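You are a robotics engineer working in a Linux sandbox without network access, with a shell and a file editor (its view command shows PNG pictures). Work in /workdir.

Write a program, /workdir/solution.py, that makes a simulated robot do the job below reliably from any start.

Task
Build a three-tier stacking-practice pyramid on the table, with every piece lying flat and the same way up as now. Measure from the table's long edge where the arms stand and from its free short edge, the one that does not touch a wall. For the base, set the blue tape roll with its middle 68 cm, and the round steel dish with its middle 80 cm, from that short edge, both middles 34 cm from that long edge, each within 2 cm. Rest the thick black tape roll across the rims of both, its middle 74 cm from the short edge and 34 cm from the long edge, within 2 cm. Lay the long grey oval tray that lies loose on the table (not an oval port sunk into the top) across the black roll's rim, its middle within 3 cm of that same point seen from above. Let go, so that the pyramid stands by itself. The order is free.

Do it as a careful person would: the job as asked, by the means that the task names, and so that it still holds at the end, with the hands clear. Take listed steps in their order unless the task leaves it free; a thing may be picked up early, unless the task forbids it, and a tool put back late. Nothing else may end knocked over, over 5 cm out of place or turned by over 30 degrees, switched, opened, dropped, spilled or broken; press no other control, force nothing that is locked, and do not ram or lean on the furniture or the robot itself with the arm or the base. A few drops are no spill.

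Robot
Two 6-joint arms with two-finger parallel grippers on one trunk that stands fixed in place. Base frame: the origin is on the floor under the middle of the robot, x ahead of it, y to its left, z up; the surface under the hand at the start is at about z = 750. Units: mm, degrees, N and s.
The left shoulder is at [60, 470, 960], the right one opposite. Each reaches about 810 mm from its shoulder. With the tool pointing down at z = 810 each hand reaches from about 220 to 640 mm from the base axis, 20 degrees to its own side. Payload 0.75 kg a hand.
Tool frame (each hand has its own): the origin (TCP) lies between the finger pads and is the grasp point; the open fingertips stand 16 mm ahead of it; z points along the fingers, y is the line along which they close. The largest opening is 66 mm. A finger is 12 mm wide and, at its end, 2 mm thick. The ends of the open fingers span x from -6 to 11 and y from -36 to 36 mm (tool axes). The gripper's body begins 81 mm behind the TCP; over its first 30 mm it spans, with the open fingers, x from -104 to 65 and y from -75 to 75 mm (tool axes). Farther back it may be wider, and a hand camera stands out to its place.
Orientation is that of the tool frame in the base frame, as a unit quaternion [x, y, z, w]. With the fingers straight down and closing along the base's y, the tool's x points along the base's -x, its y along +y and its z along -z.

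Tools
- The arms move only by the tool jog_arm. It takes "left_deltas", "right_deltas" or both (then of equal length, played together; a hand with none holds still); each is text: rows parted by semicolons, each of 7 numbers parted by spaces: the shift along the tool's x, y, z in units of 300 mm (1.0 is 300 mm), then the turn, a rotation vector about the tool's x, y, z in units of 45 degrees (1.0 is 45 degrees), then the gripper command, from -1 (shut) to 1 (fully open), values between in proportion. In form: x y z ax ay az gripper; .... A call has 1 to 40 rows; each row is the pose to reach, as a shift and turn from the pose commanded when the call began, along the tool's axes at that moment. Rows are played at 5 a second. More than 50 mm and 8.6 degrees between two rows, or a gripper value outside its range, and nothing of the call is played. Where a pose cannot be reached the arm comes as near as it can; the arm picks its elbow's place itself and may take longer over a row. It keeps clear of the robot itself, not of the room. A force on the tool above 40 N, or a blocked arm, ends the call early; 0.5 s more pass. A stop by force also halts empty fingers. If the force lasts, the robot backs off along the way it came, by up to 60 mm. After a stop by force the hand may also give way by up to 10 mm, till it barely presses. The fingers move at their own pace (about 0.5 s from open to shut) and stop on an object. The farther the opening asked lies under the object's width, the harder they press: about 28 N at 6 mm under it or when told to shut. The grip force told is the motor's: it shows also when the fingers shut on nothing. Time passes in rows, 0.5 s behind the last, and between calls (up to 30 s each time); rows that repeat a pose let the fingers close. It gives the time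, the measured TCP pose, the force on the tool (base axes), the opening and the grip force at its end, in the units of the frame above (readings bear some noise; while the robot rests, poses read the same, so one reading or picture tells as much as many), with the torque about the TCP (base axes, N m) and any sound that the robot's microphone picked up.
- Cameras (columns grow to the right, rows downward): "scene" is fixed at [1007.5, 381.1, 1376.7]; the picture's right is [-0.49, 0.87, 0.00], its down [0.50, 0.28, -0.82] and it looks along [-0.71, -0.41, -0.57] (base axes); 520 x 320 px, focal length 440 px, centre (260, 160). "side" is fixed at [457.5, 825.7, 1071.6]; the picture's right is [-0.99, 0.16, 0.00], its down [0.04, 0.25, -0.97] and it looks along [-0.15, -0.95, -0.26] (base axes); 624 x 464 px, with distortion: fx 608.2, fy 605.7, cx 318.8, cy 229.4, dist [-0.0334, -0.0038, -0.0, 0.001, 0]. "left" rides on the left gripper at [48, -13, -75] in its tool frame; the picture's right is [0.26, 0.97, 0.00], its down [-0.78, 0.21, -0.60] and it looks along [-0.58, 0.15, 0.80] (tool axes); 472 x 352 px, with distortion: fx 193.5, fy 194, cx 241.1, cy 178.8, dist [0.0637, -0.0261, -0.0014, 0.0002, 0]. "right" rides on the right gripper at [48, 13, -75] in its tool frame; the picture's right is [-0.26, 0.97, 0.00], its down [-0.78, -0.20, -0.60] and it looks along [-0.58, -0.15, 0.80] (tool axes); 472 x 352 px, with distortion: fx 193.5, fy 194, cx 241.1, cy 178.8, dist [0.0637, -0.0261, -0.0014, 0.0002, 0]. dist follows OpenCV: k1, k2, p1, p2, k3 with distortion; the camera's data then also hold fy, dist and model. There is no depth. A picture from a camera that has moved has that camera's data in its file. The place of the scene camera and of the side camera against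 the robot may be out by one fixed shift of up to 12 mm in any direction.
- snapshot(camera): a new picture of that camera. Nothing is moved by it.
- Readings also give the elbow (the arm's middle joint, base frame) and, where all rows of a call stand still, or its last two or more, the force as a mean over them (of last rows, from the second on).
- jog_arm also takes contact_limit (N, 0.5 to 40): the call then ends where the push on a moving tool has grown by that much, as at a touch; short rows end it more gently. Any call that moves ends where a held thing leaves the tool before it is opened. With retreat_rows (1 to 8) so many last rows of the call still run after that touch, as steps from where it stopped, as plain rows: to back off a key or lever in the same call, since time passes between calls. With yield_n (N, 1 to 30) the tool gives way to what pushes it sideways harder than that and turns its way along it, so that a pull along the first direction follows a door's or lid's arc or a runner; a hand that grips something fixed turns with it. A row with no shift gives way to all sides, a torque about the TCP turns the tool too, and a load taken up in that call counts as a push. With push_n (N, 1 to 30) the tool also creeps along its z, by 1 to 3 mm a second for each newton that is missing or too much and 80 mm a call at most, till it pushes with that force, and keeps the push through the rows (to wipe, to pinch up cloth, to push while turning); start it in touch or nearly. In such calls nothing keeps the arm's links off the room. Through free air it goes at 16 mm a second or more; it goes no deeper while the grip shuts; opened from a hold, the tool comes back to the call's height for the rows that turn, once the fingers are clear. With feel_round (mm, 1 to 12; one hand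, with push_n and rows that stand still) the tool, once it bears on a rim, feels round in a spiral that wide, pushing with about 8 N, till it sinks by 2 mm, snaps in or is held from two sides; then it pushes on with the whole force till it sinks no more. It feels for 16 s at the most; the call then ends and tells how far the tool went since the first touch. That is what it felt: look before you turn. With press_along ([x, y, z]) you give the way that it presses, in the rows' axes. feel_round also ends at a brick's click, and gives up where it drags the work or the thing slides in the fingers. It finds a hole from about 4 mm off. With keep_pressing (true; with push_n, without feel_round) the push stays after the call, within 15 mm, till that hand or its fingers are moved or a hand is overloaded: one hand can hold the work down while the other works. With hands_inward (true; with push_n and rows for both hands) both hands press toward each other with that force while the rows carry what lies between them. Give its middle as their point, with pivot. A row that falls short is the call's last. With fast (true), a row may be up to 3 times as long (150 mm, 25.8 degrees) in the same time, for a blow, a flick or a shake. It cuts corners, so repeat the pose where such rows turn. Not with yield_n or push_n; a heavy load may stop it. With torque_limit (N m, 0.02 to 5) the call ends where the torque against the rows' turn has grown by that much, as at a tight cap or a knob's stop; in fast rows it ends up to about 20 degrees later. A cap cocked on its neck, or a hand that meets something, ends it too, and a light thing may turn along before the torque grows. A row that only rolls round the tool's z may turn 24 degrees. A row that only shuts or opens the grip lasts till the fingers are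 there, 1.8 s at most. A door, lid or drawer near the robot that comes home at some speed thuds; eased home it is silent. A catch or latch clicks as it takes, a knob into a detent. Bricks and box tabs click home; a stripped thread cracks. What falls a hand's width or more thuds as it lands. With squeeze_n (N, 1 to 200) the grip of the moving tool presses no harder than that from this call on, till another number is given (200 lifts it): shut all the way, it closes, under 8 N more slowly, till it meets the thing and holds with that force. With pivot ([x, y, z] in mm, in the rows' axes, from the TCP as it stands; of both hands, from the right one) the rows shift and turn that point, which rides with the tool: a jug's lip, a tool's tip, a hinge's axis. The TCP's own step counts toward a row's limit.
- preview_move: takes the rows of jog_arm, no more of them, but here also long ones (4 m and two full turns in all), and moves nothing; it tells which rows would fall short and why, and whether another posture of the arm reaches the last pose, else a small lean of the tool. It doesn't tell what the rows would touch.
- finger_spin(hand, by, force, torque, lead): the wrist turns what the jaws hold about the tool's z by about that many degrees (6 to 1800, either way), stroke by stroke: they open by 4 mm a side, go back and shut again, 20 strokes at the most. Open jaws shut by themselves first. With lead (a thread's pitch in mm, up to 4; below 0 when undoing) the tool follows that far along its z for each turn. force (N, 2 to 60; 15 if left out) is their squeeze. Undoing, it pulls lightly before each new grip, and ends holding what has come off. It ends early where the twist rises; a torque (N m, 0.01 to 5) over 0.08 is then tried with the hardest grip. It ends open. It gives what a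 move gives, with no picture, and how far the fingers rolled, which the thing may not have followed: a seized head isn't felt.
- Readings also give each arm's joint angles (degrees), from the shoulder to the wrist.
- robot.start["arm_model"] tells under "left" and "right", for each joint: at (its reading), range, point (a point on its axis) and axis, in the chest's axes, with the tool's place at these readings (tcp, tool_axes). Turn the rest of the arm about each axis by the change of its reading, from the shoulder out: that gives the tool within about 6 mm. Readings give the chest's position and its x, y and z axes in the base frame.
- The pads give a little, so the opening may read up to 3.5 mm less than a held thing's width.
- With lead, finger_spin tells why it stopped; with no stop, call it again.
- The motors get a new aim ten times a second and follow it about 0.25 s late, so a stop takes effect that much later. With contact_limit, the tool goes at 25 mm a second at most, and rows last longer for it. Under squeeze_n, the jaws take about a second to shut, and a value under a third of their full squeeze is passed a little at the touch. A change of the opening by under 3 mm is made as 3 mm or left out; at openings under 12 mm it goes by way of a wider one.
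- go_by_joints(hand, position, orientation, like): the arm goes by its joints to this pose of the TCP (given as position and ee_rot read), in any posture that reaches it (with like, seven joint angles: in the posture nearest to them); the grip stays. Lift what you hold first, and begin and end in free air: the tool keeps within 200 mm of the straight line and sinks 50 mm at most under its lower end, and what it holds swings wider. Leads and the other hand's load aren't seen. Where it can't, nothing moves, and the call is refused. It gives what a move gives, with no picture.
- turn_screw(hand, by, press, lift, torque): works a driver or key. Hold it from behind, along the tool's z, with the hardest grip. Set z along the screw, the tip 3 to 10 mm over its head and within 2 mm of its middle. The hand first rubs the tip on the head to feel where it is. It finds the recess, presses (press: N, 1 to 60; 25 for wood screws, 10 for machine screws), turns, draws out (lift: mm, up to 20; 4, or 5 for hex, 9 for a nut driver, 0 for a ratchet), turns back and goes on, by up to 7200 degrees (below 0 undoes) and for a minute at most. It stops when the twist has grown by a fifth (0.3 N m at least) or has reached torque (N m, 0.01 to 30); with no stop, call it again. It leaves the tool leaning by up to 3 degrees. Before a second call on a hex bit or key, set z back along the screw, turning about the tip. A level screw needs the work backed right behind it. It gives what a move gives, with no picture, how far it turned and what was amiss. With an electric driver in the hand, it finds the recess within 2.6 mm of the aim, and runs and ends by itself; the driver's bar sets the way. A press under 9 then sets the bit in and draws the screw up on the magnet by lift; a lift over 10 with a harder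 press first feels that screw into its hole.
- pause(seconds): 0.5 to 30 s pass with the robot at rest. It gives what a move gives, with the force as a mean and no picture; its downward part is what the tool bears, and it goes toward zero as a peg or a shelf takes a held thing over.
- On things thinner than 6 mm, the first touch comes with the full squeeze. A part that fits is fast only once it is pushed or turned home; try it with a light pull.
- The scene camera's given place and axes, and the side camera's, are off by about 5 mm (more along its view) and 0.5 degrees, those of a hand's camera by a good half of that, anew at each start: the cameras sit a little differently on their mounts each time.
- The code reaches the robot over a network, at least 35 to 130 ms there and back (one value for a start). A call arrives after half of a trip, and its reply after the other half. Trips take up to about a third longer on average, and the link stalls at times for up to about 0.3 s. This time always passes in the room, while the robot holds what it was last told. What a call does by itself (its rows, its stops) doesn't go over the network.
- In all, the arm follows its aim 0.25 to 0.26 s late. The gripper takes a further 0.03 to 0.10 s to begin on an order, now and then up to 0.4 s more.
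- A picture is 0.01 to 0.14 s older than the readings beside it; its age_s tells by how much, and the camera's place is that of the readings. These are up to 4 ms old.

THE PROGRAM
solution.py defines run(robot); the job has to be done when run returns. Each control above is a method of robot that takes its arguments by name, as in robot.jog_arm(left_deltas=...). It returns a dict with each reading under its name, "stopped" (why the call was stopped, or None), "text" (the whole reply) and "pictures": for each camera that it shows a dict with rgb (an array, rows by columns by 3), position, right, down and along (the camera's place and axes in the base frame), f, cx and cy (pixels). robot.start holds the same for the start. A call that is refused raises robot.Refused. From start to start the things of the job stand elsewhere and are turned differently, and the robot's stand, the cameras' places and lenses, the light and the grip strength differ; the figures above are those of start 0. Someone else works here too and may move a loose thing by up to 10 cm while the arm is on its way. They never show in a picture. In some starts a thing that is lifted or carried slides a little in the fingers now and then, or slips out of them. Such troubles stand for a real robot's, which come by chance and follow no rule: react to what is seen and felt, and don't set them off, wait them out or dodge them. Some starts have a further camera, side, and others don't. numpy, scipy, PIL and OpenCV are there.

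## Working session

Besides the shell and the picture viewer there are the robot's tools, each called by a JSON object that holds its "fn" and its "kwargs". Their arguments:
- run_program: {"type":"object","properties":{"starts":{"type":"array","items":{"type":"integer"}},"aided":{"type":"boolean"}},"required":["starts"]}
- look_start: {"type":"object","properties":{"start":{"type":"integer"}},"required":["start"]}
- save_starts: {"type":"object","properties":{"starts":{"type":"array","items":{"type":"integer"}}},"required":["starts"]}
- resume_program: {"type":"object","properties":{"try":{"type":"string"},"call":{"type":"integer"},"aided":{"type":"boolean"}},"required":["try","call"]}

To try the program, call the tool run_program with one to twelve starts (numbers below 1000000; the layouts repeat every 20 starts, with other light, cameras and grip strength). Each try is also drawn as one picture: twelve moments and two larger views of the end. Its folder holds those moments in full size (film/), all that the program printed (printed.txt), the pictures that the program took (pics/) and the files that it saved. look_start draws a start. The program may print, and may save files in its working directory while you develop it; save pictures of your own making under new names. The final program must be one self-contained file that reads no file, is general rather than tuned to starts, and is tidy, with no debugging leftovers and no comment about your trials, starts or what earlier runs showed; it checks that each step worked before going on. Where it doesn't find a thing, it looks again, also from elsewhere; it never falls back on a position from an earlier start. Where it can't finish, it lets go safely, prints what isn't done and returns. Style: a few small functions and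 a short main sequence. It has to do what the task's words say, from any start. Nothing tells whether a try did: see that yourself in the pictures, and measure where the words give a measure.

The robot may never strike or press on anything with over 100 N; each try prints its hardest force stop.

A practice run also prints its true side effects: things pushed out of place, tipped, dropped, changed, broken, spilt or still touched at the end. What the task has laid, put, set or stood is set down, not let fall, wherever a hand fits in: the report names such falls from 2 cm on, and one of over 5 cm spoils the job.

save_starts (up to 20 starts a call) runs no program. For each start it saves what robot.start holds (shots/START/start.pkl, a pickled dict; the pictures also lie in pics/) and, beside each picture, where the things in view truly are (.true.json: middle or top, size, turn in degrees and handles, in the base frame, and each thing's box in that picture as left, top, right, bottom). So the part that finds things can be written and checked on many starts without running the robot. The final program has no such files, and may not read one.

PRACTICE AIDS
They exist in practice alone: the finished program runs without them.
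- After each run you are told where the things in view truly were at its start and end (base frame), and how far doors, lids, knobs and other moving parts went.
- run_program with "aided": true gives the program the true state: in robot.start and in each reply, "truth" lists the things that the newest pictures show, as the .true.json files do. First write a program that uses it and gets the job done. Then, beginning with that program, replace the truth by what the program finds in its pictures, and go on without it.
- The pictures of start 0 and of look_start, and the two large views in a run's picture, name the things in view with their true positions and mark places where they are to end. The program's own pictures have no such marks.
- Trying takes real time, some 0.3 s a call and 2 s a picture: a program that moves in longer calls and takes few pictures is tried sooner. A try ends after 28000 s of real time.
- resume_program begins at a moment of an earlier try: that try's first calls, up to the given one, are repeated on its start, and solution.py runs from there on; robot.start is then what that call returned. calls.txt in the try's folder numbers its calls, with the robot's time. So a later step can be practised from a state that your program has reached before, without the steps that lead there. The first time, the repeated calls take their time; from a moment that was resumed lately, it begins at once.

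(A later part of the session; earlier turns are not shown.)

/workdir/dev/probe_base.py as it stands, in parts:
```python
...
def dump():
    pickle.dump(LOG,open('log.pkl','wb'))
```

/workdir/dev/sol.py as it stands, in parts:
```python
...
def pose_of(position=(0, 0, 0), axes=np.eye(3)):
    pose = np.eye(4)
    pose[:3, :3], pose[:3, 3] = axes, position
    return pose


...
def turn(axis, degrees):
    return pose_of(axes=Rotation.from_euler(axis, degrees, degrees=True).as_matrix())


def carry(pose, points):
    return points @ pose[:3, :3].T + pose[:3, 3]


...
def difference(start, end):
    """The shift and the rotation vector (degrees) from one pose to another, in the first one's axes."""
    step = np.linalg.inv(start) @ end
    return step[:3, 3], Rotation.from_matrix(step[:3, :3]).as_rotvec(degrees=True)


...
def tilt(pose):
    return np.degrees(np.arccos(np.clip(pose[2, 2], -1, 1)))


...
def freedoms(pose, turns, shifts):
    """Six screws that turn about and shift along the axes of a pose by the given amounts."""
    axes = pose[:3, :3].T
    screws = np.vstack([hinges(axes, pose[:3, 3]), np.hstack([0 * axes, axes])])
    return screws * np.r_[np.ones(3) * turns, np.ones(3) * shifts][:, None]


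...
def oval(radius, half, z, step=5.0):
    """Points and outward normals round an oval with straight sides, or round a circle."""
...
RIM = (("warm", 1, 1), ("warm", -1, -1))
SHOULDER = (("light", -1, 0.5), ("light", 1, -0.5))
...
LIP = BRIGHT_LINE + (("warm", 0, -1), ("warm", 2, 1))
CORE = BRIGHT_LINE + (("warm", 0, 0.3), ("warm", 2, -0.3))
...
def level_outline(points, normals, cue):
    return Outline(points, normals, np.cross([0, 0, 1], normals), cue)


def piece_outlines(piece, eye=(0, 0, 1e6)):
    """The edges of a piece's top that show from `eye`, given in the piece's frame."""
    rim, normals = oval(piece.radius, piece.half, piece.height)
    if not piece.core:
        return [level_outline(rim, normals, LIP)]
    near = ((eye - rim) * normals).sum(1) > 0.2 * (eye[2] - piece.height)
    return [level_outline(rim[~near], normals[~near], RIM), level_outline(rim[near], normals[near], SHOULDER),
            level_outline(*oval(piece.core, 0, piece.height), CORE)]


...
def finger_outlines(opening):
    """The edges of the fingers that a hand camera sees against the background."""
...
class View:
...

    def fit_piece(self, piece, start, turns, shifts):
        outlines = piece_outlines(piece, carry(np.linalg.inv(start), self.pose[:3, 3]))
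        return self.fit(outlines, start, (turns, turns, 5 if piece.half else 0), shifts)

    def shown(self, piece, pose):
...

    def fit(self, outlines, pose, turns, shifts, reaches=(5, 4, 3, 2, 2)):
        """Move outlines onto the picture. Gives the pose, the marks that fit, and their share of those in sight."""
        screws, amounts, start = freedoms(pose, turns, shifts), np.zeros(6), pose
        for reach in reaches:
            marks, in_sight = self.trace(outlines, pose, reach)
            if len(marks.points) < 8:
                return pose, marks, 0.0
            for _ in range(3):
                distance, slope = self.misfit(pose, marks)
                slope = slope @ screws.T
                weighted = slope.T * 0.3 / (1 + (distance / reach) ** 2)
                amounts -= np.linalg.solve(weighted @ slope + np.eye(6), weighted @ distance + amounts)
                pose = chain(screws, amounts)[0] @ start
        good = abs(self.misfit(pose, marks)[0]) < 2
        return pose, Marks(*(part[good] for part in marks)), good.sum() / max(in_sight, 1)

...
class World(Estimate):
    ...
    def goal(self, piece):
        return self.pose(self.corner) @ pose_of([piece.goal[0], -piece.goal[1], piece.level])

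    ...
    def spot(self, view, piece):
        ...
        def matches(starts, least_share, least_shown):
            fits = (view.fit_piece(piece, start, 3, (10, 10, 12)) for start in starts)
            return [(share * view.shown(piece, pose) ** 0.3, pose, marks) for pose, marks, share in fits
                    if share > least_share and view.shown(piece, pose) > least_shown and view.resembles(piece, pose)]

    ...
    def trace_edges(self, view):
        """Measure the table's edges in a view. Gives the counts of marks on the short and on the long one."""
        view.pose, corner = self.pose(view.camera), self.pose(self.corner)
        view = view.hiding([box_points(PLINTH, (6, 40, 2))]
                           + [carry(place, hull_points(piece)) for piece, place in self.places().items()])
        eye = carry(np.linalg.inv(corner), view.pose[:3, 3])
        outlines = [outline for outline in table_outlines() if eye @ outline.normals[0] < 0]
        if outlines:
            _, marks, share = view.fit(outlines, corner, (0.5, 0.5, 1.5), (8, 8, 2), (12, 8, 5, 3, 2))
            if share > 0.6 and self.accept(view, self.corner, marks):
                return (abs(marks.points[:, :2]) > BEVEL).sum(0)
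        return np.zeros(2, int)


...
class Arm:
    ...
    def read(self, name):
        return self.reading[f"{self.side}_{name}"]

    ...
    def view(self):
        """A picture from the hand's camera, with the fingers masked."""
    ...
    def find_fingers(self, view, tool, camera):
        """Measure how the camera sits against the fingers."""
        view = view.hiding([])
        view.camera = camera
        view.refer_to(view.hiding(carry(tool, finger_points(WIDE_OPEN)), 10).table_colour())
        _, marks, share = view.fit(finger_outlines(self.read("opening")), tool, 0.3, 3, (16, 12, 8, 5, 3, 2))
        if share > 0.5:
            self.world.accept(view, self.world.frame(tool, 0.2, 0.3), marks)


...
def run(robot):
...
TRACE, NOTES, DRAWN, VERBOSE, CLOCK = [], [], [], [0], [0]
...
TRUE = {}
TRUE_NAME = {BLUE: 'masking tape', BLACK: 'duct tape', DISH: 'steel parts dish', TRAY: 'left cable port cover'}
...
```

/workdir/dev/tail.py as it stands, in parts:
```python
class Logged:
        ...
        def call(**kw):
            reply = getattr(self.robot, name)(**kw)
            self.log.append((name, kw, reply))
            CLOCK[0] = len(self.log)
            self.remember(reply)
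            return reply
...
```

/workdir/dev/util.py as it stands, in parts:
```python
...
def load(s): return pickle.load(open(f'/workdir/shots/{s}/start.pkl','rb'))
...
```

```bash
cd /workdir/dev && cat p4_plan.py p5_job.py devlib.py tail.py build.py
```

```text
# ---------------------------------------------------------------- planning

Plan = namedtuple("Plan", "piece arm grip target")  # grip: the tool's pose in the piece's frame


class Relief:
    """A map of the heights of all that a hand with a given piece has to keep clear of."""

    CELL, CLUTTER = 4, 45
    GRID = table_points(np.arange(0, 900, CELL), np.arange(-700, 700, CELL))

    def __init__(self, world, piece):
        free = world.bare_table(self.GRID) | (beside(piece, world.place(piece), self.GRID) < 15)
        heights = np.where(cv2.morphologyEx(free, cv2.MORPH_CLOSE, np.ones((3, 3))), TABLE_Z, TABLE_Z + self.CLUTTER)
        heights[self.GRID[..., 0] < PLINTH[1, 0]] = PLINTH[1, 2] + 5
        for other, place in world.places(piece).items():
            heights[beside(other, place, self.GRID) < 2] = carry(place, hull_points(other))[:, 2].max()
        self.heights = cv2.dilate(heights, np.ones((3, 3)))

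    def clearance(self, poses, points):
        """For each pose, how far the lowest of the points that it carries is above what stands there."""
        points = carry_all(poses, points)
        cells = np.int32(np.round((points[..., 1::-1] - self.GRID[0, 0, 1::-1]) / self.CELL))
        rows, columns = np.moveaxis(np.clip(cells, 0, np.subtract(self.heights.shape, 1)), -1, 0)
        return (points[..., 2] - self.heights[rows, columns]).min(1)


def hand_points(opening):
    return np.vstack([*finger_points(opening), box_points([[-104, -75, -81], [65, 75, -81]], (6, 6, 1))])


def grips(piece):
    """Ways to pinch a piece's wall, leaning along it more or less, with the cost of each."""
    poses, costs = [], []
    for (point, normal), side, lean in product(zip(*oval(piece.wall, piece.half, piece.height - piece.depth / 2, 11)),
                                               (0, 180), (0, 10, 20, 30)):
        off_centre = abs(point[0]) if piece.half else 0
        if off_centre < 40:
            wall = pose_of(point) @ turn("z", np.degrees(np.arctan2(-normal[0], normal[1]))) @ turn("x", -piece.flare)
            poses.append(wall @ turn("z", side) @ turn("y", 180 - lean) @ pose_of([-4, 0, piece.depth / 2 - 16]))
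            costs.append(lean + off_centre)
    return np.array(poses), np.array(costs, float)


def strain(arm, relief, piece, tools):
    """The cost of having the open hand at each pose; infinite where it has no room or cannot reach."""
    stretch = arm.stretch(tools)
    outward = tools[:, :2, 3] - arm.shoulder[:2]
    facing = -(tools[:, :2, 0] * outward).sum(1) / np.linalg.norm(outward, axis=1)
    cost = (np.maximum(stretch - 500, 0) / 15) ** 2 + 3 * (1 - facing)
    cost[(stretch > arm.REACH - 10) | (facing < -0.85)] = np.inf
    for spare, price in ((0, np.inf), (20, 15)):
        open_to = np.isfinite(cost)
        cost[open_to] += np.where(relief.clearance(tools[open_to], hand_points(piece.opening + spare)) < 1, price, 0)
    return cost


def plan_move(world, arms, relief, piece, spot, failed):
    """The easiest way to bring a piece to a spot with one hand, or None."""
    place, (poses, costs), options = world.place(piece), grips(piece), []
    for plan in failed:
        if plan.piece is piece:
            costs += 25 * (np.linalg.norm(poses[:, :3, 3] - plan.grip[:3, 3], axis=1) < 20)
    for arm in arms:
        taking = costs + strain(arm, relief, piece, place @ poses)
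        usable = np.isfinite(taking)
        for angle in range(-135, 136, 15) if usable.any() else ():
            target = spot @ turn("z", heading(place) + angle)
            total = taking[usable] + strain(arm, relief, piece, target @ poses[usable]) + abs(angle) / 20
            options += [(cost, Plan(piece, arm, grip, target)) for cost, grip in zip(total, poses[usable]) if cost < np.inf]
    for cost, plan in sorted(options, key=lambda option: option[0])[:40]:
        try:
            postures = [plan.arm.solve(raised(pose @ plan.grip, 50)) for pose in (place, plan.target)]
        except Mishap:
            continue
        if abs(postures[0] - postures[1]).max() < 170:
            note('plan', piece.name, plan.arm.side, 'cost %.0f' % cost, 'tilt %.0f' % (180 - tilt(plan.grip)), 'at', plan.grip[:2, 3], 'turn %.0f' % (heading(np.linalg.inv(place) @ plan.target)), 'r', plan.arm.stretch(np.array([place, plan.target]) @ plan.grip), 'to', plan.target[:3, 3])  #DEV
            return plan
    return None


def overlap(piece, pose, other, place, margin):
    return beside(piece, pose, carry(place, hull_points(other))).min() < margin


def lying_on(world, piece):
    pose = world.place(piece)
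    return [other for other, place in world.places(piece).items()
            if place[2, 3] > pose[2, 3] + 6 and overlap(piece, pose, other, place, 0)]


def in_place(world, piece):
    """Whether a piece lies flat at its goal. One that bears another is not disturbed for a trifle."""
    offset = np.linalg.inv(world.goal(piece)) @ world.place(piece)
    leeway = 15 if piece is TRAY or lying_on(world, piece) else 9
    return np.hypot(*offset[:2, 3]) < leeway and abs(offset[2, 3]) < 9 and tilt(offset) < 7


def in_the_way(world, piece):
    """The pieces that lie on this one or stray at its goal, the uppermost last."""
    strays = [other for other, place in world.places(piece).items()
              if not in_place(world, other) and overlap(piece, world.goal(piece), other, place, 8)]
    return sorted(lying_on(world, piece) + strays, key=lambda other: world.place(other)[2, 3])


def spare_spots(world, relief, piece):
    """Free spots on the table, clear of the pyramid's site, those in easy reach of both arms first."""
    points = table_points(np.arange(240, 500, 20), np.arange(-300, 301, 20)).reshape(-1, 3)
    spots = np.array([pose_of(point) for point in points[np.argsort(np.hypot(points[:, 0] - 250, 2 * points[:, 1]))]])
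    room = piece.radius + piece.half + 12
    free = relief.clearance(spots, np.vstack([oval(radius, 0, 1, 10)[0] for radius in np.linspace(10, room, 5)])) > 0
    for base in (BLUE, DISH):
        free &= beside(base, world.goal(base), spots[:, :3, 3]) > room + 15
    return spots[free][:12]


def next_plan(world, arms, failed):
    """The next move: a piece to its goal, or else to a spare spot, to clear the way or to change hands."""
    wrong = [piece for piece in PIECES if not in_place(world, piece)]
    piece = min(wrong, key=lambda piece: (piece.level, len(in_the_way(world, piece))))
    spots = [world.goal(piece)]
    if in_the_way(world, piece):
        piece, spots = in_the_way(world, piece)[-1], []
    while lying_on(world, piece):
        piece = lying_on(world, piece)[0]
    relief = Relief(world, piece)
    for spot in [*spots, *spare_spots(world, relief, piece)]:
        plan = plan_move(world, arms, relief, piece, spot, failed)
        if plan:
            return plan
    raise Mishap(f"no hand can get at the {piece.name}")


# ---------------------------------------------------------------- the job

def post(x, y, z, yaw, lean=0):
    """A pose to look from: the hand points down and leans toward the side that its camera faces."""
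    return pose_of((x, y, z)) @ turn("z", yaw) @ turn("y", 180 - lean)


REST = {"left": post(340, 390, 1070, -80, 10), "right": post(340, -390, 1070, 80, 10)}
SITE_POSTS = {"left": [post(380, 120, 1020, -90), post(400, 160, 1020, -10, 10)],
              "right": [post(380, -120, 1020, 90), post(400, -160, 1020, 10, 10)]}
CORNER_POSTS = [post(350, 400, 1080, 0, -10), post(330, 560, 1050, 70, 10),
                post(310, 640, 1050, 130, 15), post(280, 660, 950, 130, 22)]
OVERHEAD_Z = TABLE_Z + 180


def look_from(arm, pose, within=40):
    arm.go(pose, within)
    return arm.world.study(arm.view())


def survey(world, left, right):
    """Find the pieces and the table's corner, from enough sides to learn the errors of both arms."""
    world.study(world.fixed_view("scene"))
    for arm in (right, left):
        for pose in (arm.pose(), *SITE_POSTS[arm.side], REST[arm.side]):
            look_from(arm, pose)
    for shift in ((0, 0, 0), (-50, -40, 0), (60, 50, 0)):
        for pose in CORNER_POSTS:
            look_from(left, pose_of(shift) @ pose)
        if world.find_corner():
            return left.go(REST["left"], 40)
    raise Mishap("the table's corner was not found")


def glances(world, arms):
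    """Looks at the table from ever new places, each giving the pieces that it shows."""
    yield world.study(world.fixed_view("scene"))
    for arm in arms:
        yield world.study(arm.view())
    for arm in arms:
        seen = set().union(*(look_from(arm, pose) for pose in SITE_POSTS[arm.side]))
        yield seen | look_from(arm, REST[arm.side])


def find_pieces(world, arms, seen):
    """Look until each piece has been seen, but for those under another: near its last place, then anywhere."""
    for _ in range(2):
        for found in glances(world, arms):
            seen = seen | found
            missing = [piece for piece in PIECES
                       if piece not in seen and not (piece in world.bodies and lying_on(world, piece))]
            if not missing:
                return
        for piece in missing:
            world.bodies.pop(piece, None)
    raise Mishap(f"the {missing[0].name} is not to be seen")


def overhead(tool):
    return backed(tool, max(40, (tool[2, 3] - OVERHEAD_Z) / tool[2, 2]))


def grasp(world, plan):
    """Close in on a piece's wall, looking again on the way, and pinch it."""
    piece, arm, grip, _ = plan
    planned = world.place(piece)
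    for stand_off, within in ((overhead, 15), (lambda tool: backed(tool, piece.depth + 28), 8)):
        found = look_from(arm, stand_off(world.place(piece) @ grip), within)
        if piece not in found or (np.linalg.norm(difference(planned, world.place(piece)), axis=1) > (15, 10)).any():
            raise Mishap(f"the {piece.name} is not where it was")
    arm.set_opening(piece.opening)
    if arm.go(world.place(piece) @ grip, 2.5) > 7:
        raise Mishap(f"the fingers did not get round the {piece.name}")
    world.study(arm.view())
    note('at grasp', *difference(world.place(piece) @ grip, arm.pose()))  #DEV
    arm.set_opening(0)
    note('shut', arm.read('opening'), *difference(world.place(piece) @ grip, arm.pose()), arm.read('wrist_force'))  #DEV


def look_at_load(world, arm, piece, hold):
    """The pose of a held piece in the tool's frame, sought near `hold`; None if it is not seen there."""
    view, tool = arm.view(), arm.pose()
    starts = [tool @ turn("xy", angles) @ hold for angles in product((0, -8, 8), (0, -10, 10))]
    pose, marks, share = max((view.fit_piece(piece, start, 6, 5) for start in starts), key=lambda fit: len(fit[1].points))
    held = share > 0.55 and len(marks.points) > 14
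    note('load', '%.2f' % share, len(marks.points), *difference(tool @ hold, pose), 'tilt %.1f' % tilt(pose), pose[:3, 3], arm.read('opening'))  #DEV
    world.study(view.hiding([carry(pose, hull_points(piece, 4))]), but=piece)
    DRAWN.pop(); draw(world, view, (), [(piece, arm.pose() @ np.linalg.inv(tool) @ pose, (255, 255, 0))])  #DEV
    return np.linalg.inv(tool) @ pose if held else None


def carry_over(relief, plan, hold):
    """Bring the load above its target, no higher than the things on the way call for."""
    piece, arm, _, target = plan
    points = np.vstack([carry(hold, hull_points(piece, 12)), hand_points(20)])
    ends = [arm.pose(), target @ np.linalg.inv(hold)]
    heights = [(end @ hold)[2, 3] for end in ends]
    for height in np.arange(max(heights[0], heights[1] + 35), OVERHEAD_Z, 8):
        start, end = (raised(end, height - now) for end, now in zip(ends, heights))
        way = np.array([arm.pose(joints) for joints in arm.route(arm.solve(start), arm.solve(end))])
        if relief.clearance(way, points).min() > 22:
            break
    note('carry at %.0f' % (height - TABLE_Z))  #DEV
    if height > heights[0] + 5:
        arm.go(start, 8)
    arm.go(end, 8)


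def transfer(world, plan):
    """Take a piece, carry it to its target and lower it until it stands."""
    piece, arm, grip, target = plan
    grasp(world, plan)
    relief, place = Relief(world, piece), world.place(piece)
    tool = arm.pose()
    del world.bodies[piece]
    arm.go(raised(tool, 42), 8)
    hold = look_at_load(world, arm, piece, np.linalg.inv(tool) @ place)
    if hold is None:
        arm.go(tool, 4)
        raise Mishap(f"the {piece.name} did not come up in the fingers")
    carry_over(relief, plan, hold)
    seen = look_at_load(world, arm, piece, hold)
    hold = hold if seen is None else seen
    arm.go(raised(target, -1) @ np.linalg.inv(hold), 2.5)
    world.bodies[piece] = world.frame(target, (0.5, 0.5, 5), (6, 6, 0.7))


def withdraw(world, plan):
    """Let go, draw the fingers out, look at the result and go to rest. Gives the pieces seen."""
    arm = plan.arm
    arm.set_opening(max(arm.opening, plan.piece.opening))
    arm.go(backed(arm.pose(), plan.piece.depth + 30), 12)
    arm.opening = WIDE_OPEN
    seen = look_from(arm, overhead(arm.pose()))
    return seen | look_from(arm, REST[arm.side])


def build(world, arms):
    """Move piece after piece until the pictures show all of them in place."""
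    failed, seen = [], set()
    for _ in range(16):
        find_pieces(world, arms, seen)
        compare(world)  #DEV
        if all(in_place(world, piece) for piece in PIECES):
            return
        plan = next_plan(world, arms, failed)
        try:
            transfer(world, plan)
        except Mishap as mishap:
            print(f"Trying again: {mishap}.")
            failed.append(plan)
        seen = withdraw(world, plan)
    raise Mishap("too many attempts have failed")


def run(robot):
    world = World(robot)
    arms = [Arm(world, side) for side in ("left", "right")]
    try:
        survey(world, *arms)
        build(world, arms)
        print("The pyramid stands.")
    except (Mishap, robot.Refused) as mishap:
        undone = [piece.name for piece in PIECES if not (world.corner and piece in world.bodies and in_place(world, piece))]
        print(f"Stopped: {mishap}. Not in place: {', '.join(undone)}.")


TRACE, NOTES, DRAWN, VERBOSE, CLOCK = [], [], [], [0], [0]
np.set_printoptions(suppress=True, precision=1, linewidth=200)


def note(*args, level=0):
    text = '[%d] ' % CLOCK[0] + ' '.join(str(a) for a in args)
    NOTES.append(text)
    if level <= VERBOSE[0]:
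        print(text)


def draw(world, view, found, extra=()):
    view.pose = world.pose(view.camera)
    im = (255 * (view.rgb / 255.) ** .7).astype(np.uint8)
    m = view.layers['clear'] < .5
    im[m] = im[m] // 4 * 3 + np.array([0, 30, 0], np.uint8)
    items = [(p, P, (255, 0, 0) if p in found else (0, 255, 255)) for p, P in world.places().items()] + list(extra)
    for p, P, col in items:
        for u in view.project(carry(P, np.vstack([o.points for o in piece_outlines(p)]))):
            u = np.int32(np.round(u))
            if 0 <= u[0] < im.shape[1] and 0 <= u[1] < im.shape[0]:
                im[u[1], u[0]] = col
    cv2.putText(im, str(CLOCK[0]), (3, im.shape[0] - 5), 0, .6, (255, 255, 0), 1)
    DRAWN.append(im)


TRUE = {}
TRUE_NAME = {BLUE: 'masking tape', BLACK: 'duct tape', DISH: 'steel parts dish', TRAY: 'left cable port cover'}


def compare(world):
    out = []
    for p, P in world.places().items():
        e = (np.linalg.inv(world.goal(p)) @ P)[:3, 3]
        s = '%s %s t%.0f' % (p.name[:5], np.round(e).astype(int), tilt(P))
        if TRUE_NAME[p] in TRUE and 'left table side' in TRUE:
            top = TRUE['left table side']['top']
            s += ' d%s' % np.round(e[:2] - (np.array(TRUE[TRUE_NAME[p]]['centre'][:2]) - [top[0] - 400 + p.goal[0], top[1] + 740 - p.goal[1]])).astype(int)
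        out.append(s)
    note('state', ' | '.join(out))


class Logged:
    def __init__(self, robot):
        self.robot, self.start, self.Refused, self.log = robot, robot.start, robot.Refused, []
        self.remember(robot.start)

    def remember(self, reply):
        for t in reply.get('truth') or ():
            TRUE[t['name']] = t

    def __getattr__(self, name):
        def call(**kw):
            reply = getattr(self.robot, name)(**kw)
            self.log.append((name, kw, reply))
            CLOCK[0] = len(self.log)
            self.remember(reply)
            return reply
        return call


_run = run


def run(robot):
    import pickle, time, traceback
    robot, t = Logged(robot), time.process_time()
    try:
        _run(robot)
    except Exception:
        traceback.print_exc()
        NOTES.append(traceback.format_exc())
    print('calls', len(robot.log), 'cpu %.0f' % (time.process_time() - t))
    pickle.dump((robot.start, robot.log), open('log.pkl', 'wb'))
    open('notes.txt', 'w').write('\n'.join(NOTES) + '\n')
    ims = [cv2.resize(im, (472, 352)) if im.shape[1] != 472 else im for im in DRAWN]
    ims += [0 * ims[0]] * (-len(ims) % 16)
    for k in range(0, len(ims), 16):
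        cv2.imwrite('m%d.jpg' % (k // 16), np.vstack([np.hstack(ims[k + 4 * r:k + 4 * r + 4]) for r in range(4)])[..., ::-1])
import sys
parts=['p1_vision.py','p2_world.py','p3_arm.py','p4_plan.py','p5_job.py']
import os
src=''.join(open('/workdir/dev/'+p).read() for p in parts if os.path.exists('/workdir/dev/'+p))
mode=sys.argv[1] if len(sys.argv)>1 else 'lib'
if mode=='final':
    src=''.join(l for l in src.splitlines(True) if '#DEV' not in l)
    open('/workdir/solution.py','w').write(src)
else:
    src+=open('/workdir/dev/devlib.py').read()
    open('/workdir/dev/sol.py','w').write(src)
    if mode=='dev': open('/workdir/solution.py','w').write(src+open('/workdir/dev/tail.py').read())
print(len(src.splitlines()),'lines')
```

```bash
cd /workdir && ls runs runs/004_start0 | head -60; cat runs/004_start0/notes.txt | grep -v '  go' | head -120; cat dev/pick.py
```

```text
runs:
002_start0
003_start0
003_start15
003_start7
004_start0

runs/004_start0:
calls.txt
film
film.png
log.pkl
m0.jpg
m1.jpg
m2.jpg
m3.jpg
m4.jpg
m5.jpg
notes.txt
pics
printed.txt
solution.py
[1] new body oval tray [ 227.5 -243.9  750. ] tilt 0.3 [5.4]
[1] new body black tape roll [323.5  92.6 749.9] tilt 0.1 [ 5.4 10.1]
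[1] new body steel dish [ 479.3 -191.5  750.2] tilt 0.6 [ 5.4 10.1  9. ]
[1] new body blue tape roll [402.4 291.1 750. ] tilt 0.2 [10.1  9.   2.7]
[25] corner guess [153. 746.]
[28] state oval  [-263 -254  -73] t1 d[0 2] | black [-165   81  -26] t0 d[-3 -1] | steel [ -14 -146    0] t1 d[-3  2] | blue  [-92 217   0] t0 d[-4  0]
[28] plan blue tape roll left cost 13 tilt 0 at [-28.2  37.8] turn -0 r [346.  543.8] to [492.6  68.8 750. ]
[35] at grasp [ 1.  -1.3 -0.2] [-0.2 -0.4 -0. ]
[36] shut 15.4 [ 1.1 -1.2  0.5] [ 0.1 -0.4  0. ] [7.3, -3.1, 10.5]
[39] load 0.94 29 [-1.6 -2.3 -0.1] [-3.5  0.4  0.5] tilt 3.6 [400.4 283.  791.7] 15.4
[39] carry at 42
[42] load 0.94 29 [-0.3  0.  -0.4] [ 0.1  0.2 -0. ] tilt 0.4 [494.7  70.1 791.4] 15.4
[52] state oval  [-265 -255  -73] t1 d[-2  1] | black [-166   81  -26] t0 d[-4 -1] | steel [ -15 -148    1] t1 d[-4  0] | blue  [-1 -1  0] t0 d[-5 -1]
[52] plan steel dish right cost 4 tilt 14 at [-19.3 -45.3] turn -0 r [420.2 513.1] to [493.4 -50.1 750. ]
[61] at grasp [ 1.2 -0.2 -0.7] [0.  0.1 0.1]
[62] shut 4.9 [ 0.6  1.4 -1.3] [-0.2  0.1  0.2] [-10.4, -6.0, 5.0]
[65] load 1.00 20 [-1.6 -2.9 -6.1] [-7.8  5.   4.2] tilt 9.9 [ 477.9 -200.3  787.5] 3.2
[65] carry at 54
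[69] load 1.00 20 [ 0.5  1.7 -1.4] [ 0.8 -0.7 -0. ] tilt 1.4 [496.1 -48.  804.4] 3.2
[79] new body black tape roll [329.6  98.9 749.7] tilt 0.7 [ 2.9 36.9 25.4]
[80] state oval  [-264 -255  -73] t1 d[-1  1] | black [-164   81  -25] t1 d[-2 -1] | blue  [ 0 -1  0] t0 d[-4 -1] | steel [-2 -1  0] t0 d[-3  0]
[80] plan black tape roll left cost 33 tilt 20 at [14. 46.] turn -0 r [380.8 552.3] to [493.7  10.7 775. ]
[88] at grasp [0.4 1.  2.6] [-0.3  0.7  0.1]
[89] shut 20.3 [0.7 0.5 3. ] [-0.2  0.8  0.1] [-8.4, 10.1, 3.3]
[92] load 0.73 8 [-3.5 -4.2  8.1] [-4.   1.9 -2.7] tilt 5.0 [327.2  88.7 800.8] 20.0
[99] new body black tape roll [331.8  91.9 749.7] tilt 0.3 [19.2 14.2  9.2]
[102] state oval  [-263 -256  -73] t1 d[0 0] | blue  [ 1 -2  0] t0 d[-3 -2] | steel [-1 -2  0] t0 d[-2 -1] | black [-161   80  -26] t0 d[-3 -2]
[102] plan black tape roll left cost 33 tilt 20 at [-48.   -3.4] turn -0 r [385.5 551.8] to [492.7  11.2 775. ]
[110] at grasp [ 0.2 -1.1  0.7] [-0.   0.3  0.1]
[111] shut 18.0 [-0.7 -0.8  0.5] [-0.1  0.2  0.1] [-5.5, 8.2, 4.6]
[114] load 0.46 11 [-6.2 -3.9 -5. ] [ 1.5  6.4 -2.8] tilt 6.8 [325.9  87.2 786.4] 18.0
[121] new body black tape roll [330.5  88.5 749.6] tilt 0.1 [5.8 3.6 5.9]
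[124] state oval  [-264 -257  -73] t1 d[-1 -1] | blue  [ 1 -3  0] t1 d[-3 -3] | steel [-1 -3  1] t0 d[-2 -2] | black [-163   76  -26] t0 d[-2 -3]
[124] plan black tape roll left cost 33 tilt 20 at [-41.8 -23.9] turn -15 r [397.9 550.7] to [492.6  12.  775. ]
[131] at grasp [2.1 0.  0.2] [ 0.1  0.4 -0.1]
[132] shut 18.8 [0.8 0.2 0.7] [ 0.   0.1 -0.1] [-5.0, 10.5, 3.3]
[135] load 0.32 9 [ -4.3  -7.8 -10.8] [-1.6 11.  -2.9] tilt 11.2 [325.4  79.6 780.3] 18.8
[142] new body black tape roll [330.4  83.5 749.7] tilt 0.1 [8.6 5.  6.6]
[145] state oval  [-264 -258  -73] t1 d[-1 -2] | blue  [ 1 -3  0] t1 d[-3 -3] | steel [-1 -4  0] t1 d[-2 -3] | black [-163   72  -26] t0 d[-2 -3]
[145] plan black tape roll left cost 34 tilt 20 at [32.6 35.4] turn 30 r [397.7 551.5] to [493.4  11.5 775. ]
[153] at grasp [0.6 0.4 1.8] [-0.1  0.4 -0.2]
[154] shut 20.0 [-0.2  0.3  1.6] [-0.1  0.3  0.1] [-8.7, 8.9, 4.8]
[157] load 0.52 11 [ 5.1  0.6 -8.7] [5.9 0.1 3. ] tilt 5.8 [336.4  83.7 785.1] 20.0
[164] new body black tape roll [333.9  81.2 749.8] tilt 0.2 [15.9 13.2  6. ]
[167] state oval  [-264 -258  -73] t1 d[-1 -2] | blue  [ 2 -3  0] t1 d[-2 -3] | steel [ 0 -4  0] t0 d[-1 -3] | black [-159   70  -25] t0 d[-1 -3]
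[167] plan black tape roll left cost 35 tilt 20 at [-27.3 -39.7] turn -45 r [430.4 550.6] to [492.7  12.  775. ]
[174] at grasp [0.4 0.3 0.8] [0.  0.1 0. ]
[175] shut 20.0 [-0.5  0.7  0.7] [0.1 0.1 0. ] [-6.3, 10.4, 4.1]
[178] load 0.48 11 [-5.9 -3.5 -5.3] [ 2.6  9.9 -2.4] tilt 10.3 [326.9  77.3 787.2] 20.0
[185] new body black tape roll [336.1  79.7 749.7] tilt 0.1 [7.5 1.5 8.5]
[188] state oval  [-264 -259  -73] t1 d[-1 -3] | blue  [ 2 -3  0] t1 d[-2 -3] | steel [ 0 -4  0] t0 d[-1 -3] | black [-157   67  -25] t0 d[-1 -3]
[188] plan black tape roll left cost 35 tilt 20 at [44.7 17.7] turn 45 r [425.7 551. ] to [491.9  12.3 775. ]
[193] new body blue tape roll [493.1  68.1 750.4] tilt 0.7 [ 5.3 34.7 30. ]
[197] at grasp [-1.3 -1.   0.9] [0.  0.2 0.3]
[198] shut 20.3 [-1.  -1.9  1.7] [0.1 0.3 0.3] [-10.4, 9.5, 3.2]
[201] load 0.58 15 [  1.5   6.5 -11.9] [13.7 -0.9  2.3] tilt 14.3 [335.7  86.8 779.4] 19.7
[201] carry at 60
[205] load 0.47 14 [ 4.5 -6.9  2.7] [-6.3 -3.4  5.6] tilt 7.5 [502.4   8.7 814.1] 19.7
[216] state oval  [-265 -259  -73] t1 d[-2 -3] | blue  [ 1 -4  0] t1 d[-3 -4] | steel [-1 -4  0] t0 d[-2 -3] | black [-2  1 -1] t1 d[-3 -4]
[216] plan oval tray right cost 44 tilt 30 at [ 2.8 26.2] turn -60 r [241.1 543. ] to [493.2  13.3 823. ]
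[224] at grasp [2.  1.2 0.8] [ 0.1  0.2 -0.5]
[225] shut 2.6 [1.5 1.6 1. ] [-0.   0.3  0.3] [-8.0, -4.0, 8.4]
[228] load 1.00 18 [-0.8  0.2 -4.8] [ 8.9 -2.1  2.2] tilt 8.3 [ 228.5 -244.8  786.9] 1.4
[228] carry at 108
[232] load 0.95 21 [ 5.7 -1.1 -1.5] [-0.2 -6.3  7. ] tilt 5.6 [491.1  13.8 862.6] 1.4
[242] new body black tape roll [489.4   8.7 774.8] tilt 0.2 [  6.5 125.6  10.1]
[242] state blue  [ 0 -4  0] t1 d[-4 -4] | steel [-1 -4  0] t0 d[-2 -3] | black [-3 -5  0] t0 d[ 0 -5] | oval  [ 1 -8  1] t0 d[-3 -4]
import sys,cv2,glob,numpy as np
# usage: pick.py run idx...  (indices into the montage tiles)
run=sys.argv[1];T=[]
for k in range(len(glob.glob(f'/workdir/runs/{run}/m*.jpg'))):
    m=cv2.imread(f'/workdir/runs/{run}/m{k}.jpg');T+=[m[352*r:352*r+352,472*c:472*c+472] for r in range(4) for c in range(4)]
ims=[T[int(i)] for i in sys.argv[2:]];n=4 if len(ims)>6 else 3 if len(ims)>4 else 2;ims+=[0*T[0]]*(-len(ims)%n)
cv2.imwrite('/workdir/pics/a.png',np.vstack([np.hstack(ims[i:i+n]) for i in range(0,len(ims),n)]))
```

```bash
cd /workdir/dev && cat > raw.py <<'E'
import sys,pickle,cv2,numpy as np
# usage: raw.py RUN call...   raw pictures of snapshot calls (1-based)
start,log=pickle.load(open(f'/workdir/runs/{sys.argv[1]}/log.pkl','rb'))
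ims=[]
for c in sys.argv[2:]:
    n,kw,r=log[int(c)-1]
    im=list(r['pictures'].values())[0]['rgb']
    im=(255*(im/255.)**.7).astype(np.uint8)[...,::-1].copy()
    im=cv2.resize(im,(472,352))
    cv2.putText(im,c,(3,345),0,.6,(0,255,255),1)
    ims.append(im)
n=4 if len(ims)>6 else 3 if len(ims)>4 else 2;ims+=[0*ims[0]]*(-len(ims)%n)
cv2.imwrite('/workdir/pics/a.png',np.vstack([np.hstack(ims[i:i+n]) for i in range(0,len(ims),n)]))
E
python raw.py 004_start0 35 39 42 61 65 69 88 92 205 224 228 232
```

```text
(no output)
```

View /workdir/pics/a.png

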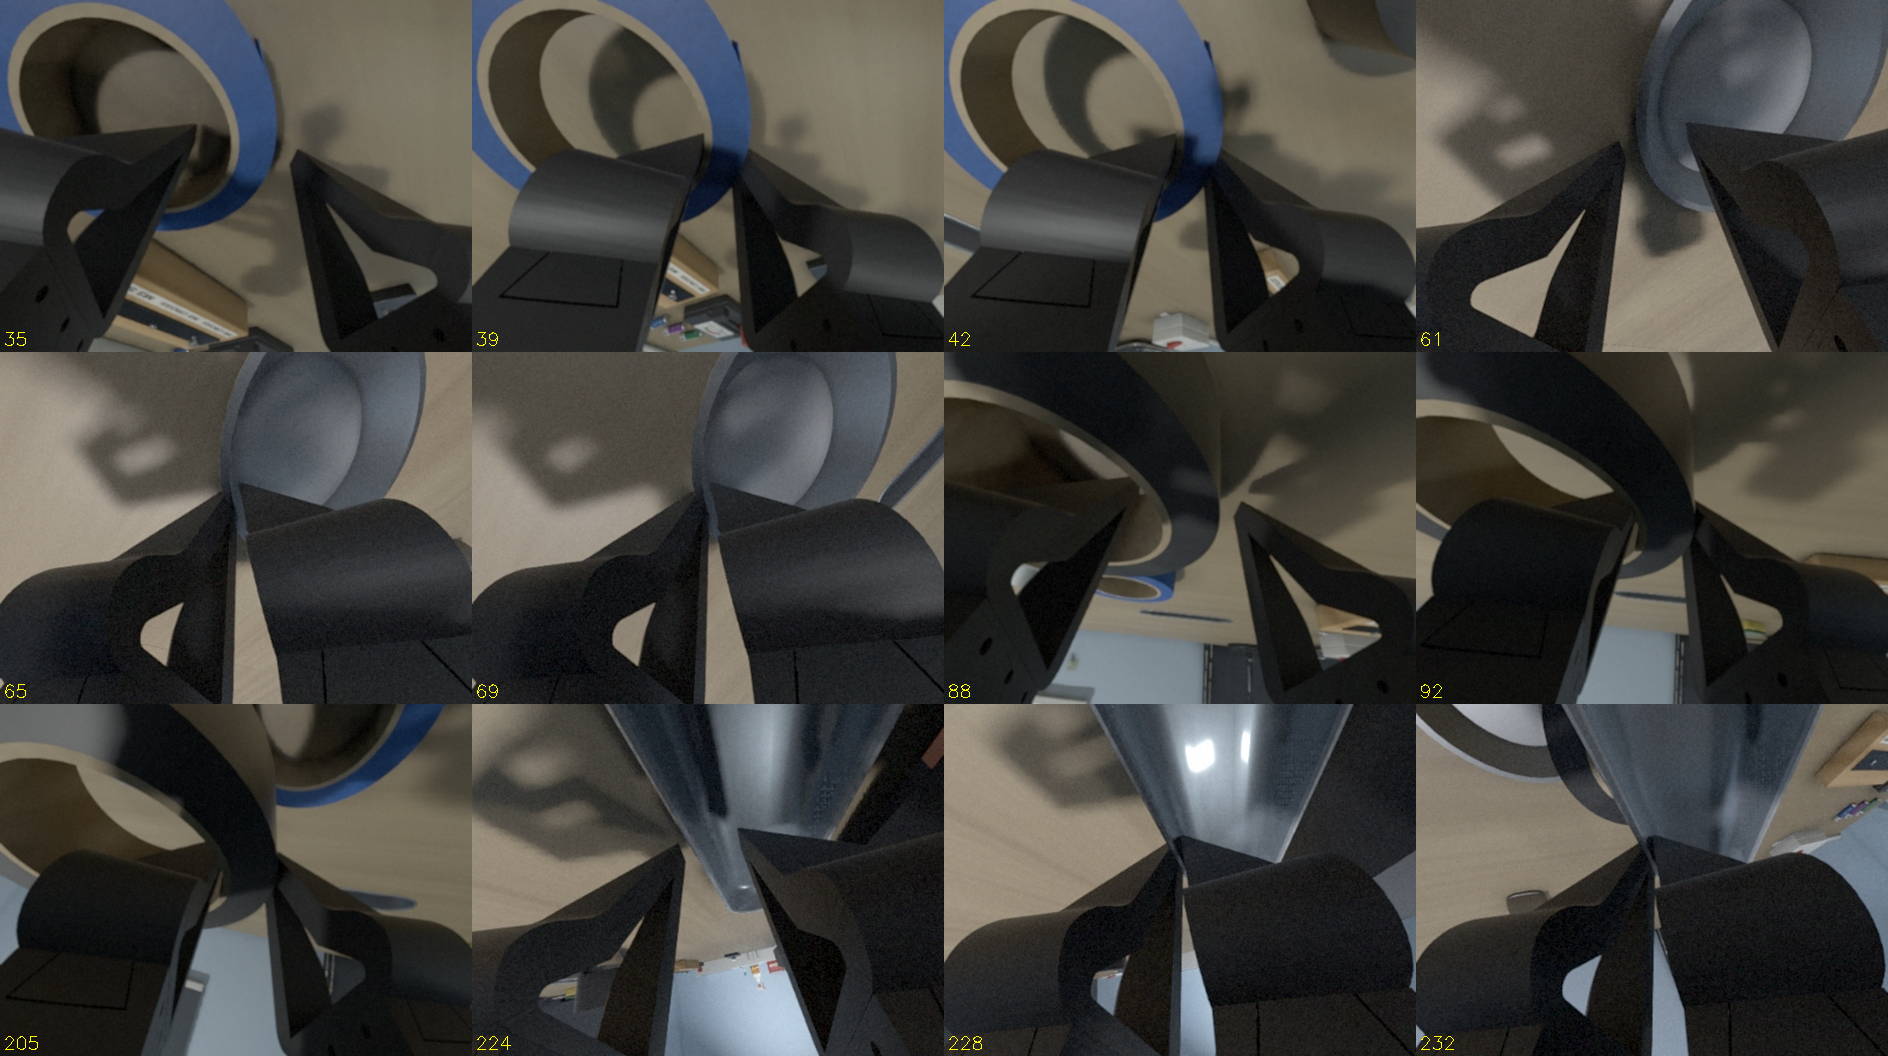

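```bash
cd /workdir/dev && python - <<'E'
import re
s=open('p1_vision.py').read()
s=s.replace('''    rim, normals = oval(piece.radius, piece.half, piece.height)
    if not piece.core:
        return [level_outline(rim, normals, LIP)]
    near = ((eye - rim) * normals).sum(1) > 0.2 * (eye[2] - piece.height)
    return [level_outline(rim[~near], normals[~near], RIM), level_outline(rim[near], normals[near], SHOULDER),
            level_outline(*oval(piece.core, 0, piece.height), CORE)]
''','''    close = eye[2] - piece.height < 85
    step = 2.5 if close else 5
    rim, normals = oval(piece.radius, piece.half, piece.height, step)
    if not piece.core:
        return [level_outline(rim, normals, LIP)]
    near = ((eye - rim) * normals).sum(1) > 0.2 * (eye[2] - piece.height)
    return [level_outline(rim[~near], normals[~near], RIM),
            level_outline(rim[near], normals[near], SHOULDER + RIM if close else SHOULDER),
            level_outline(*oval(piece.core, 0, piece.height, step), CORE)]
''')
s=s.replace('''    def fit_piece(self, piece, start, turns, shifts):
        outlines = piece_outlines(piece, carry(np.linalg.inv(start), self.pose[:3, 3]))
        return self.fit(outlines, start, (turns, turns, 5 if piece.half else 0), shifts)
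''','''    def fit_piece(self, piece, start, screws):
        return self.fit(piece_outlines(piece, carry(np.linalg.inv(start), self.pose[:3, 3])), start, screws)
''')
s=s.replace('''    def fit(self, outlines, pose, turns, shifts, reaches=(5, 4, 3, 2, 2)):''','''    def fit(self, outlines, pose, screws, reaches=(5, 4, 3, 2, 2)):''')
s=s.replace('''        screws, amounts, start = freedoms(pose, turns, shifts), np.zeros(6), pose''','''        amounts, start = np.zeros(6), pose''')
open('p1_vision.py','w').write(s)
s=open('p2_world.py').read()
s=s.replace('''            fits = (view.fit_piece(piece, start, 3, (10, 10, 12)) for start in starts)''','''            turns = (3, 3, 5 if piece.half else 0)
            fits = (view.fit_piece(piece, start, freedoms(start, turns, (10, 10, 12))) for start in starts)''')
s=s.replace('''view.fit(outlines, corner, (0.5, 0.5, 1.5), (8, 8, 2), (12, 8, 5, 3, 2))''','''view.fit(outlines, corner, freedoms(corner, (0.5, 0.5, 1.5), (8, 8, 2)), (12, 8, 5, 3, 2))''')
open('p2_world.py','w').write(s)
s=open('p3_arm.py').read()
s=s.replace('''view.fit(finger_outlines(self.read("opening")), tool, 0.3, 3, (16, 12, 8, 5, 3, 2))''','''view.fit(finger_outlines(self.read("opening")), tool, freedoms(tool, 0.3, 3), (16, 12, 8, 5, 3, 2))''')
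open('p3_arm.py','w').write(s)
s=open('p5_job.py').read()
s=s.replace('''    starts = [tool @ turn("xy", angles) @ hold for angles in product((0, -8, 8), (0, -10, 10))]
    pose, marks, share = max((view.fit_piece(piece, start, 6, 5) for start in starts), key=lambda fit: len(fit[1].points))
    held = share > 0.55 and len(marks.points) > 14
''','''    pinch = pose_of([4, 0, 16 - piece.depth / 2])
    screws = freedoms(tool @ pinch, (6, 4, 2), (1.5, 1, 3))
    starts = [tool @ pinch @ turn("xy", angles) @ np.linalg.inv(pinch) @ hold for angles in product((0, -6, 6), repeat=2)]
    fits = [view.fit_piece(piece, start, screws) for start in starts]
    pose, marks, share = max(fits, key=lambda fit: len(fit[1].points) - np.linalg.norm(difference(tool @ hold, fit[0])) / 3)
    held = share > 0.55 and len(marks.points) > 14
    import pickle; LOADS.append((CLOCK[0], piece.name, tool, hold, pose, view.pose.copy(), arm.side, arm.read('opening'), world.colours[arm.side], TRUE.get(TRUE_NAME[piece]), world.pose(world.corner)))  #DEV
''')
s=s.replace('''    return np.linalg.inv(tool) @ pose if held else None''','''    return np.linalg.inv(tool) @ pose if held else hold if arm.read("opening") > 8 else None''')
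s=s.replace("""'tilt %.1f' % tilt(pose), pose[:3, 3], arm.read('opening'))""","""'tilt %.1f' % tilt(pose), arm.read('opening'), offset(world, piece, pose))""")
open('p5_job.py','w').write(s)
s=open('devlib.py').read()
s=s.replace("TRACE, NOTES,","LOADS = []\nTRACE, NOTES,")
s=s.replace('''def compare(world):''','''def offset(world, p, P):
    if TRUE_NAME[p] in TRUE and 'left table side' in TRUE:
        top = TRUE['left table side']['top']
        c = carry(np.linalg.inv(world.pose(world.corner)) @ P, np.array([0, 0, p.height / 2]))
        return 'd%s' % np.round(c - (np.array(TRUE[TRUE_NAME[p]]['centre']) - [top[0] - 400, top[1] + 740, 750])).astype(int)
    return ''


def compare(world):''')
s=s.replace('''        if TRUE_NAME[p] in TRUE and 'left table side' in TRUE:
            top = TRUE['left table side']['top']
            s += ' d%s' % np.round(e[:2] - (np.array(TRUE[TRUE_NAME[p]]['centre'][:2]) - [top[0] - 400 + p.goal[0], top[1] + 740 - p.goal[1]])).astype(int)
        out.append(s)''','''        out.append(s + ' ' + offset(world, p, P))''')
s=s.replace("VERBOSE, CLOCK = [], [], [], [0], [0]","VERBOSE, CLOCK = [], [], [], [-1], [0]")
open('devlib.py','w').write(s)
s=open('tail.py').read()
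s=s.replace("    open('notes.txt'","    pickle.dump(LOADS, open('loads.pkl', 'wb'))\n    open('notes.txt'")
open('tail.py','w').write(s)
E
grep -n "#DEV" p5_job.py | head; python build.py dev
cat > replay.py <<'E'
"""Replay a logged run offline as long as the calls match in kind."""
import sys,pickle,os
sys.path.insert(0,'/workdir/dev')
import sol
start,log=pickle.load(open(f'/workdir/runs/{sys.argv[1]}/log.pkl','rb'))
class End(BaseException): pass
class R:
    class Refused(Exception): pass
    def __init__(s): s.start=start; s.i=0; s.rem(start)
    def rem(s,r):
        for t in r.get('truth') or (): sol.TRUE[t['name']]=t
    def __getattr__(s,name):
        def call(**kw):
            # skip or repeat moves so that pictures stay aligned
            if name=='snapshot':
                while s.i<len(log) and log[s.i][0]!='snapshot': s.i+=1
                if s.i>=len(log) or log[s.i][1]!=kw: raise End
            elif s.i>=len(log): raise End
            elif log[s.i][0]=='snapshot': return [l for l in log[:s.i] if l[0]!='snapshot'][-1][2]
            r=log[s.i][2]; s.i+=1; sol.CLOCK[0]=s.i; s.rem(r); return r
        return call
sol.VERBOSE[0]=int(sys.argv[2]) if len(sys.argv)>2 else 0
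try: sol.run(R())
except End: print('end of log')
E
timeout 300 python replay.py 004_start0 | head -40
```

```text
77:    note('at grasp', *difference(world.place(piece) @ grip, arm.pose()))  #DEV
79:    note('shut', arm.read('opening'), *difference(world.place(piece) @ grip, arm.pose()), arm.read('wrist_force'))  #DEV
91:    import pickle; LOADS.append((CLOCK[0], piece.name, tool, hold, pose, view.pose.copy(), arm.side, arm.read('opening'), world.colours[arm.side], TRUE.get(TRUE_NAME[piece]), world.pose(world.corner)))  #DEV
92:    note('load', '%.2f' % share, len(marks.points), *difference(tool @ hold, pose), 'tilt %.1f' % tilt(pose), arm.read('opening'), offset(world, piece, pose))  #DEV
94:    DRAWN.pop(); draw(world, view, (), [(piece, arm.pose() @ np.linalg.inv(tool) @ pose, (255, 255, 0))])  #DEV
109:    note('carry at %.0f' % (height - TABLE_Z))  #DEV
149:        compare(world)  #DEV
972 lines
[1] new body oval tray [ 227.5 -243.9  750. ] tilt 0.3 [5.4]
[1] new body black tape roll [323.5  92.6 749.9] tilt 0.1 [ 5.4 10.1]
[1] new body steel dish [ 479.3 -191.5  750.2] tilt 0.6 [ 5.4 10.1  9. ]
[1] new body blue tape roll [402.4 291.1 750. ] tilt 0.2 [10.1  9.   2.7]
[25] corner guess [153. 746.]
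[28] state oval  [-263 -254  -73] t1 d[0 2 0] | black [-165   81  -26] t0 d[-4  0 -1] | steel [ -14 -146    0] t1 d[-3  2  0] | blue  [-92 217   0] t0 d[-4  0  1]
[28] plan blue tape roll left cost 13 tilt 0 at [-28.2  37.8] turn -0 r [346.  543.8] to [492.6  68.8 750. ]
[35] at grasp [ 1.  -1.3 -0.2] [-0.2 -0.4 -0. ]
[36] shut 15.4 [ 1.1 -1.2  0.4] [ 0.1 -0.3  0. ] [7.3, -3.1, 10.5]
[39] load 0.98 57 [-1.6 -1.8  0.6] [-1.6  0.2 -1.4] tilt 1.8 15.4 d[-5 -1  1]
[39] carry at 42
[42] load 0.97 56 [-0.1  0.  -0.4] [ 0.3 -0.1 -0.1] tilt 2.5 15.4 d[-4 -2  2]
[52] state oval  [-265 -255  -73] t1 d[-2  1  0] | black [-166   81  -26] t0 d[-4 -1 -1] | steel [ -15 -148    1] t1 d[-4  1  0] | blue  [-1 -1  0] t0 d[-5 -1  0]
[52] plan steel dish right cost 4 tilt 14 at [-19.3 -45.3] turn -0 r [420.2 513.1] to [493.4 -50.1 750. ]
[61] at grasp [ 1.3 -0.1 -0.9] [0.1 0.3 0.1]
[62] shut 4.9 [ 0.7  1.5 -1.5] [-0.1  0.3  0.2] [-10.4, -6.0, 5.0]
[65] load 1.00 39 [-1.1 -2.2 -7.7] [-7.2  3.8 -0.4] tilt 8.8 3.2 d[-2  1 -1]
[65] carry at 52
[69] load 1.00 40 [-0.4  1.2 -0.5] [0.6 0.1 0.2] tilt 1.9 3.2 d[-3  1 -2]
[79] new body black tape roll [329.6  98.7 749.7] tilt 0.7 [ 3.  35.7 25. ]
[80] state oval  [-264 -255  -73] t1 d[-1  1  0] | black [-164   81  -25] t1 d[-3 -1  0] | blue  [ 0 -1  0] t0 d[-4 -1  0] | steel [-2 -1  0] t0 d[-3  0  0]
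[80] plan black tape roll left cost 34 tilt 20 at [14. 46.] turn -0 r [381.  552.4] to [493.8  10.6 775. ]
[88] at grasp [0.4 0.9 2.7] [-0.1  0.6  0. ]
[89] shut 20.3 [0.6 0.5 3.1] [-0.1  0.7  0.1] [-8.4, 10.1, 3.3]
[92] load 0.88 21 [0.4 0.1 4.7] [0.1 0.7 1. ] tilt 0.6 20.0 d[-5 -2  4]
[92] carry at 68
[99] load 0.40 40 [-14.   10.6   0.4] [ 8.5 16.  -6.6] tilt 17.6 66.1 d[-67  22 152]
end of log
```

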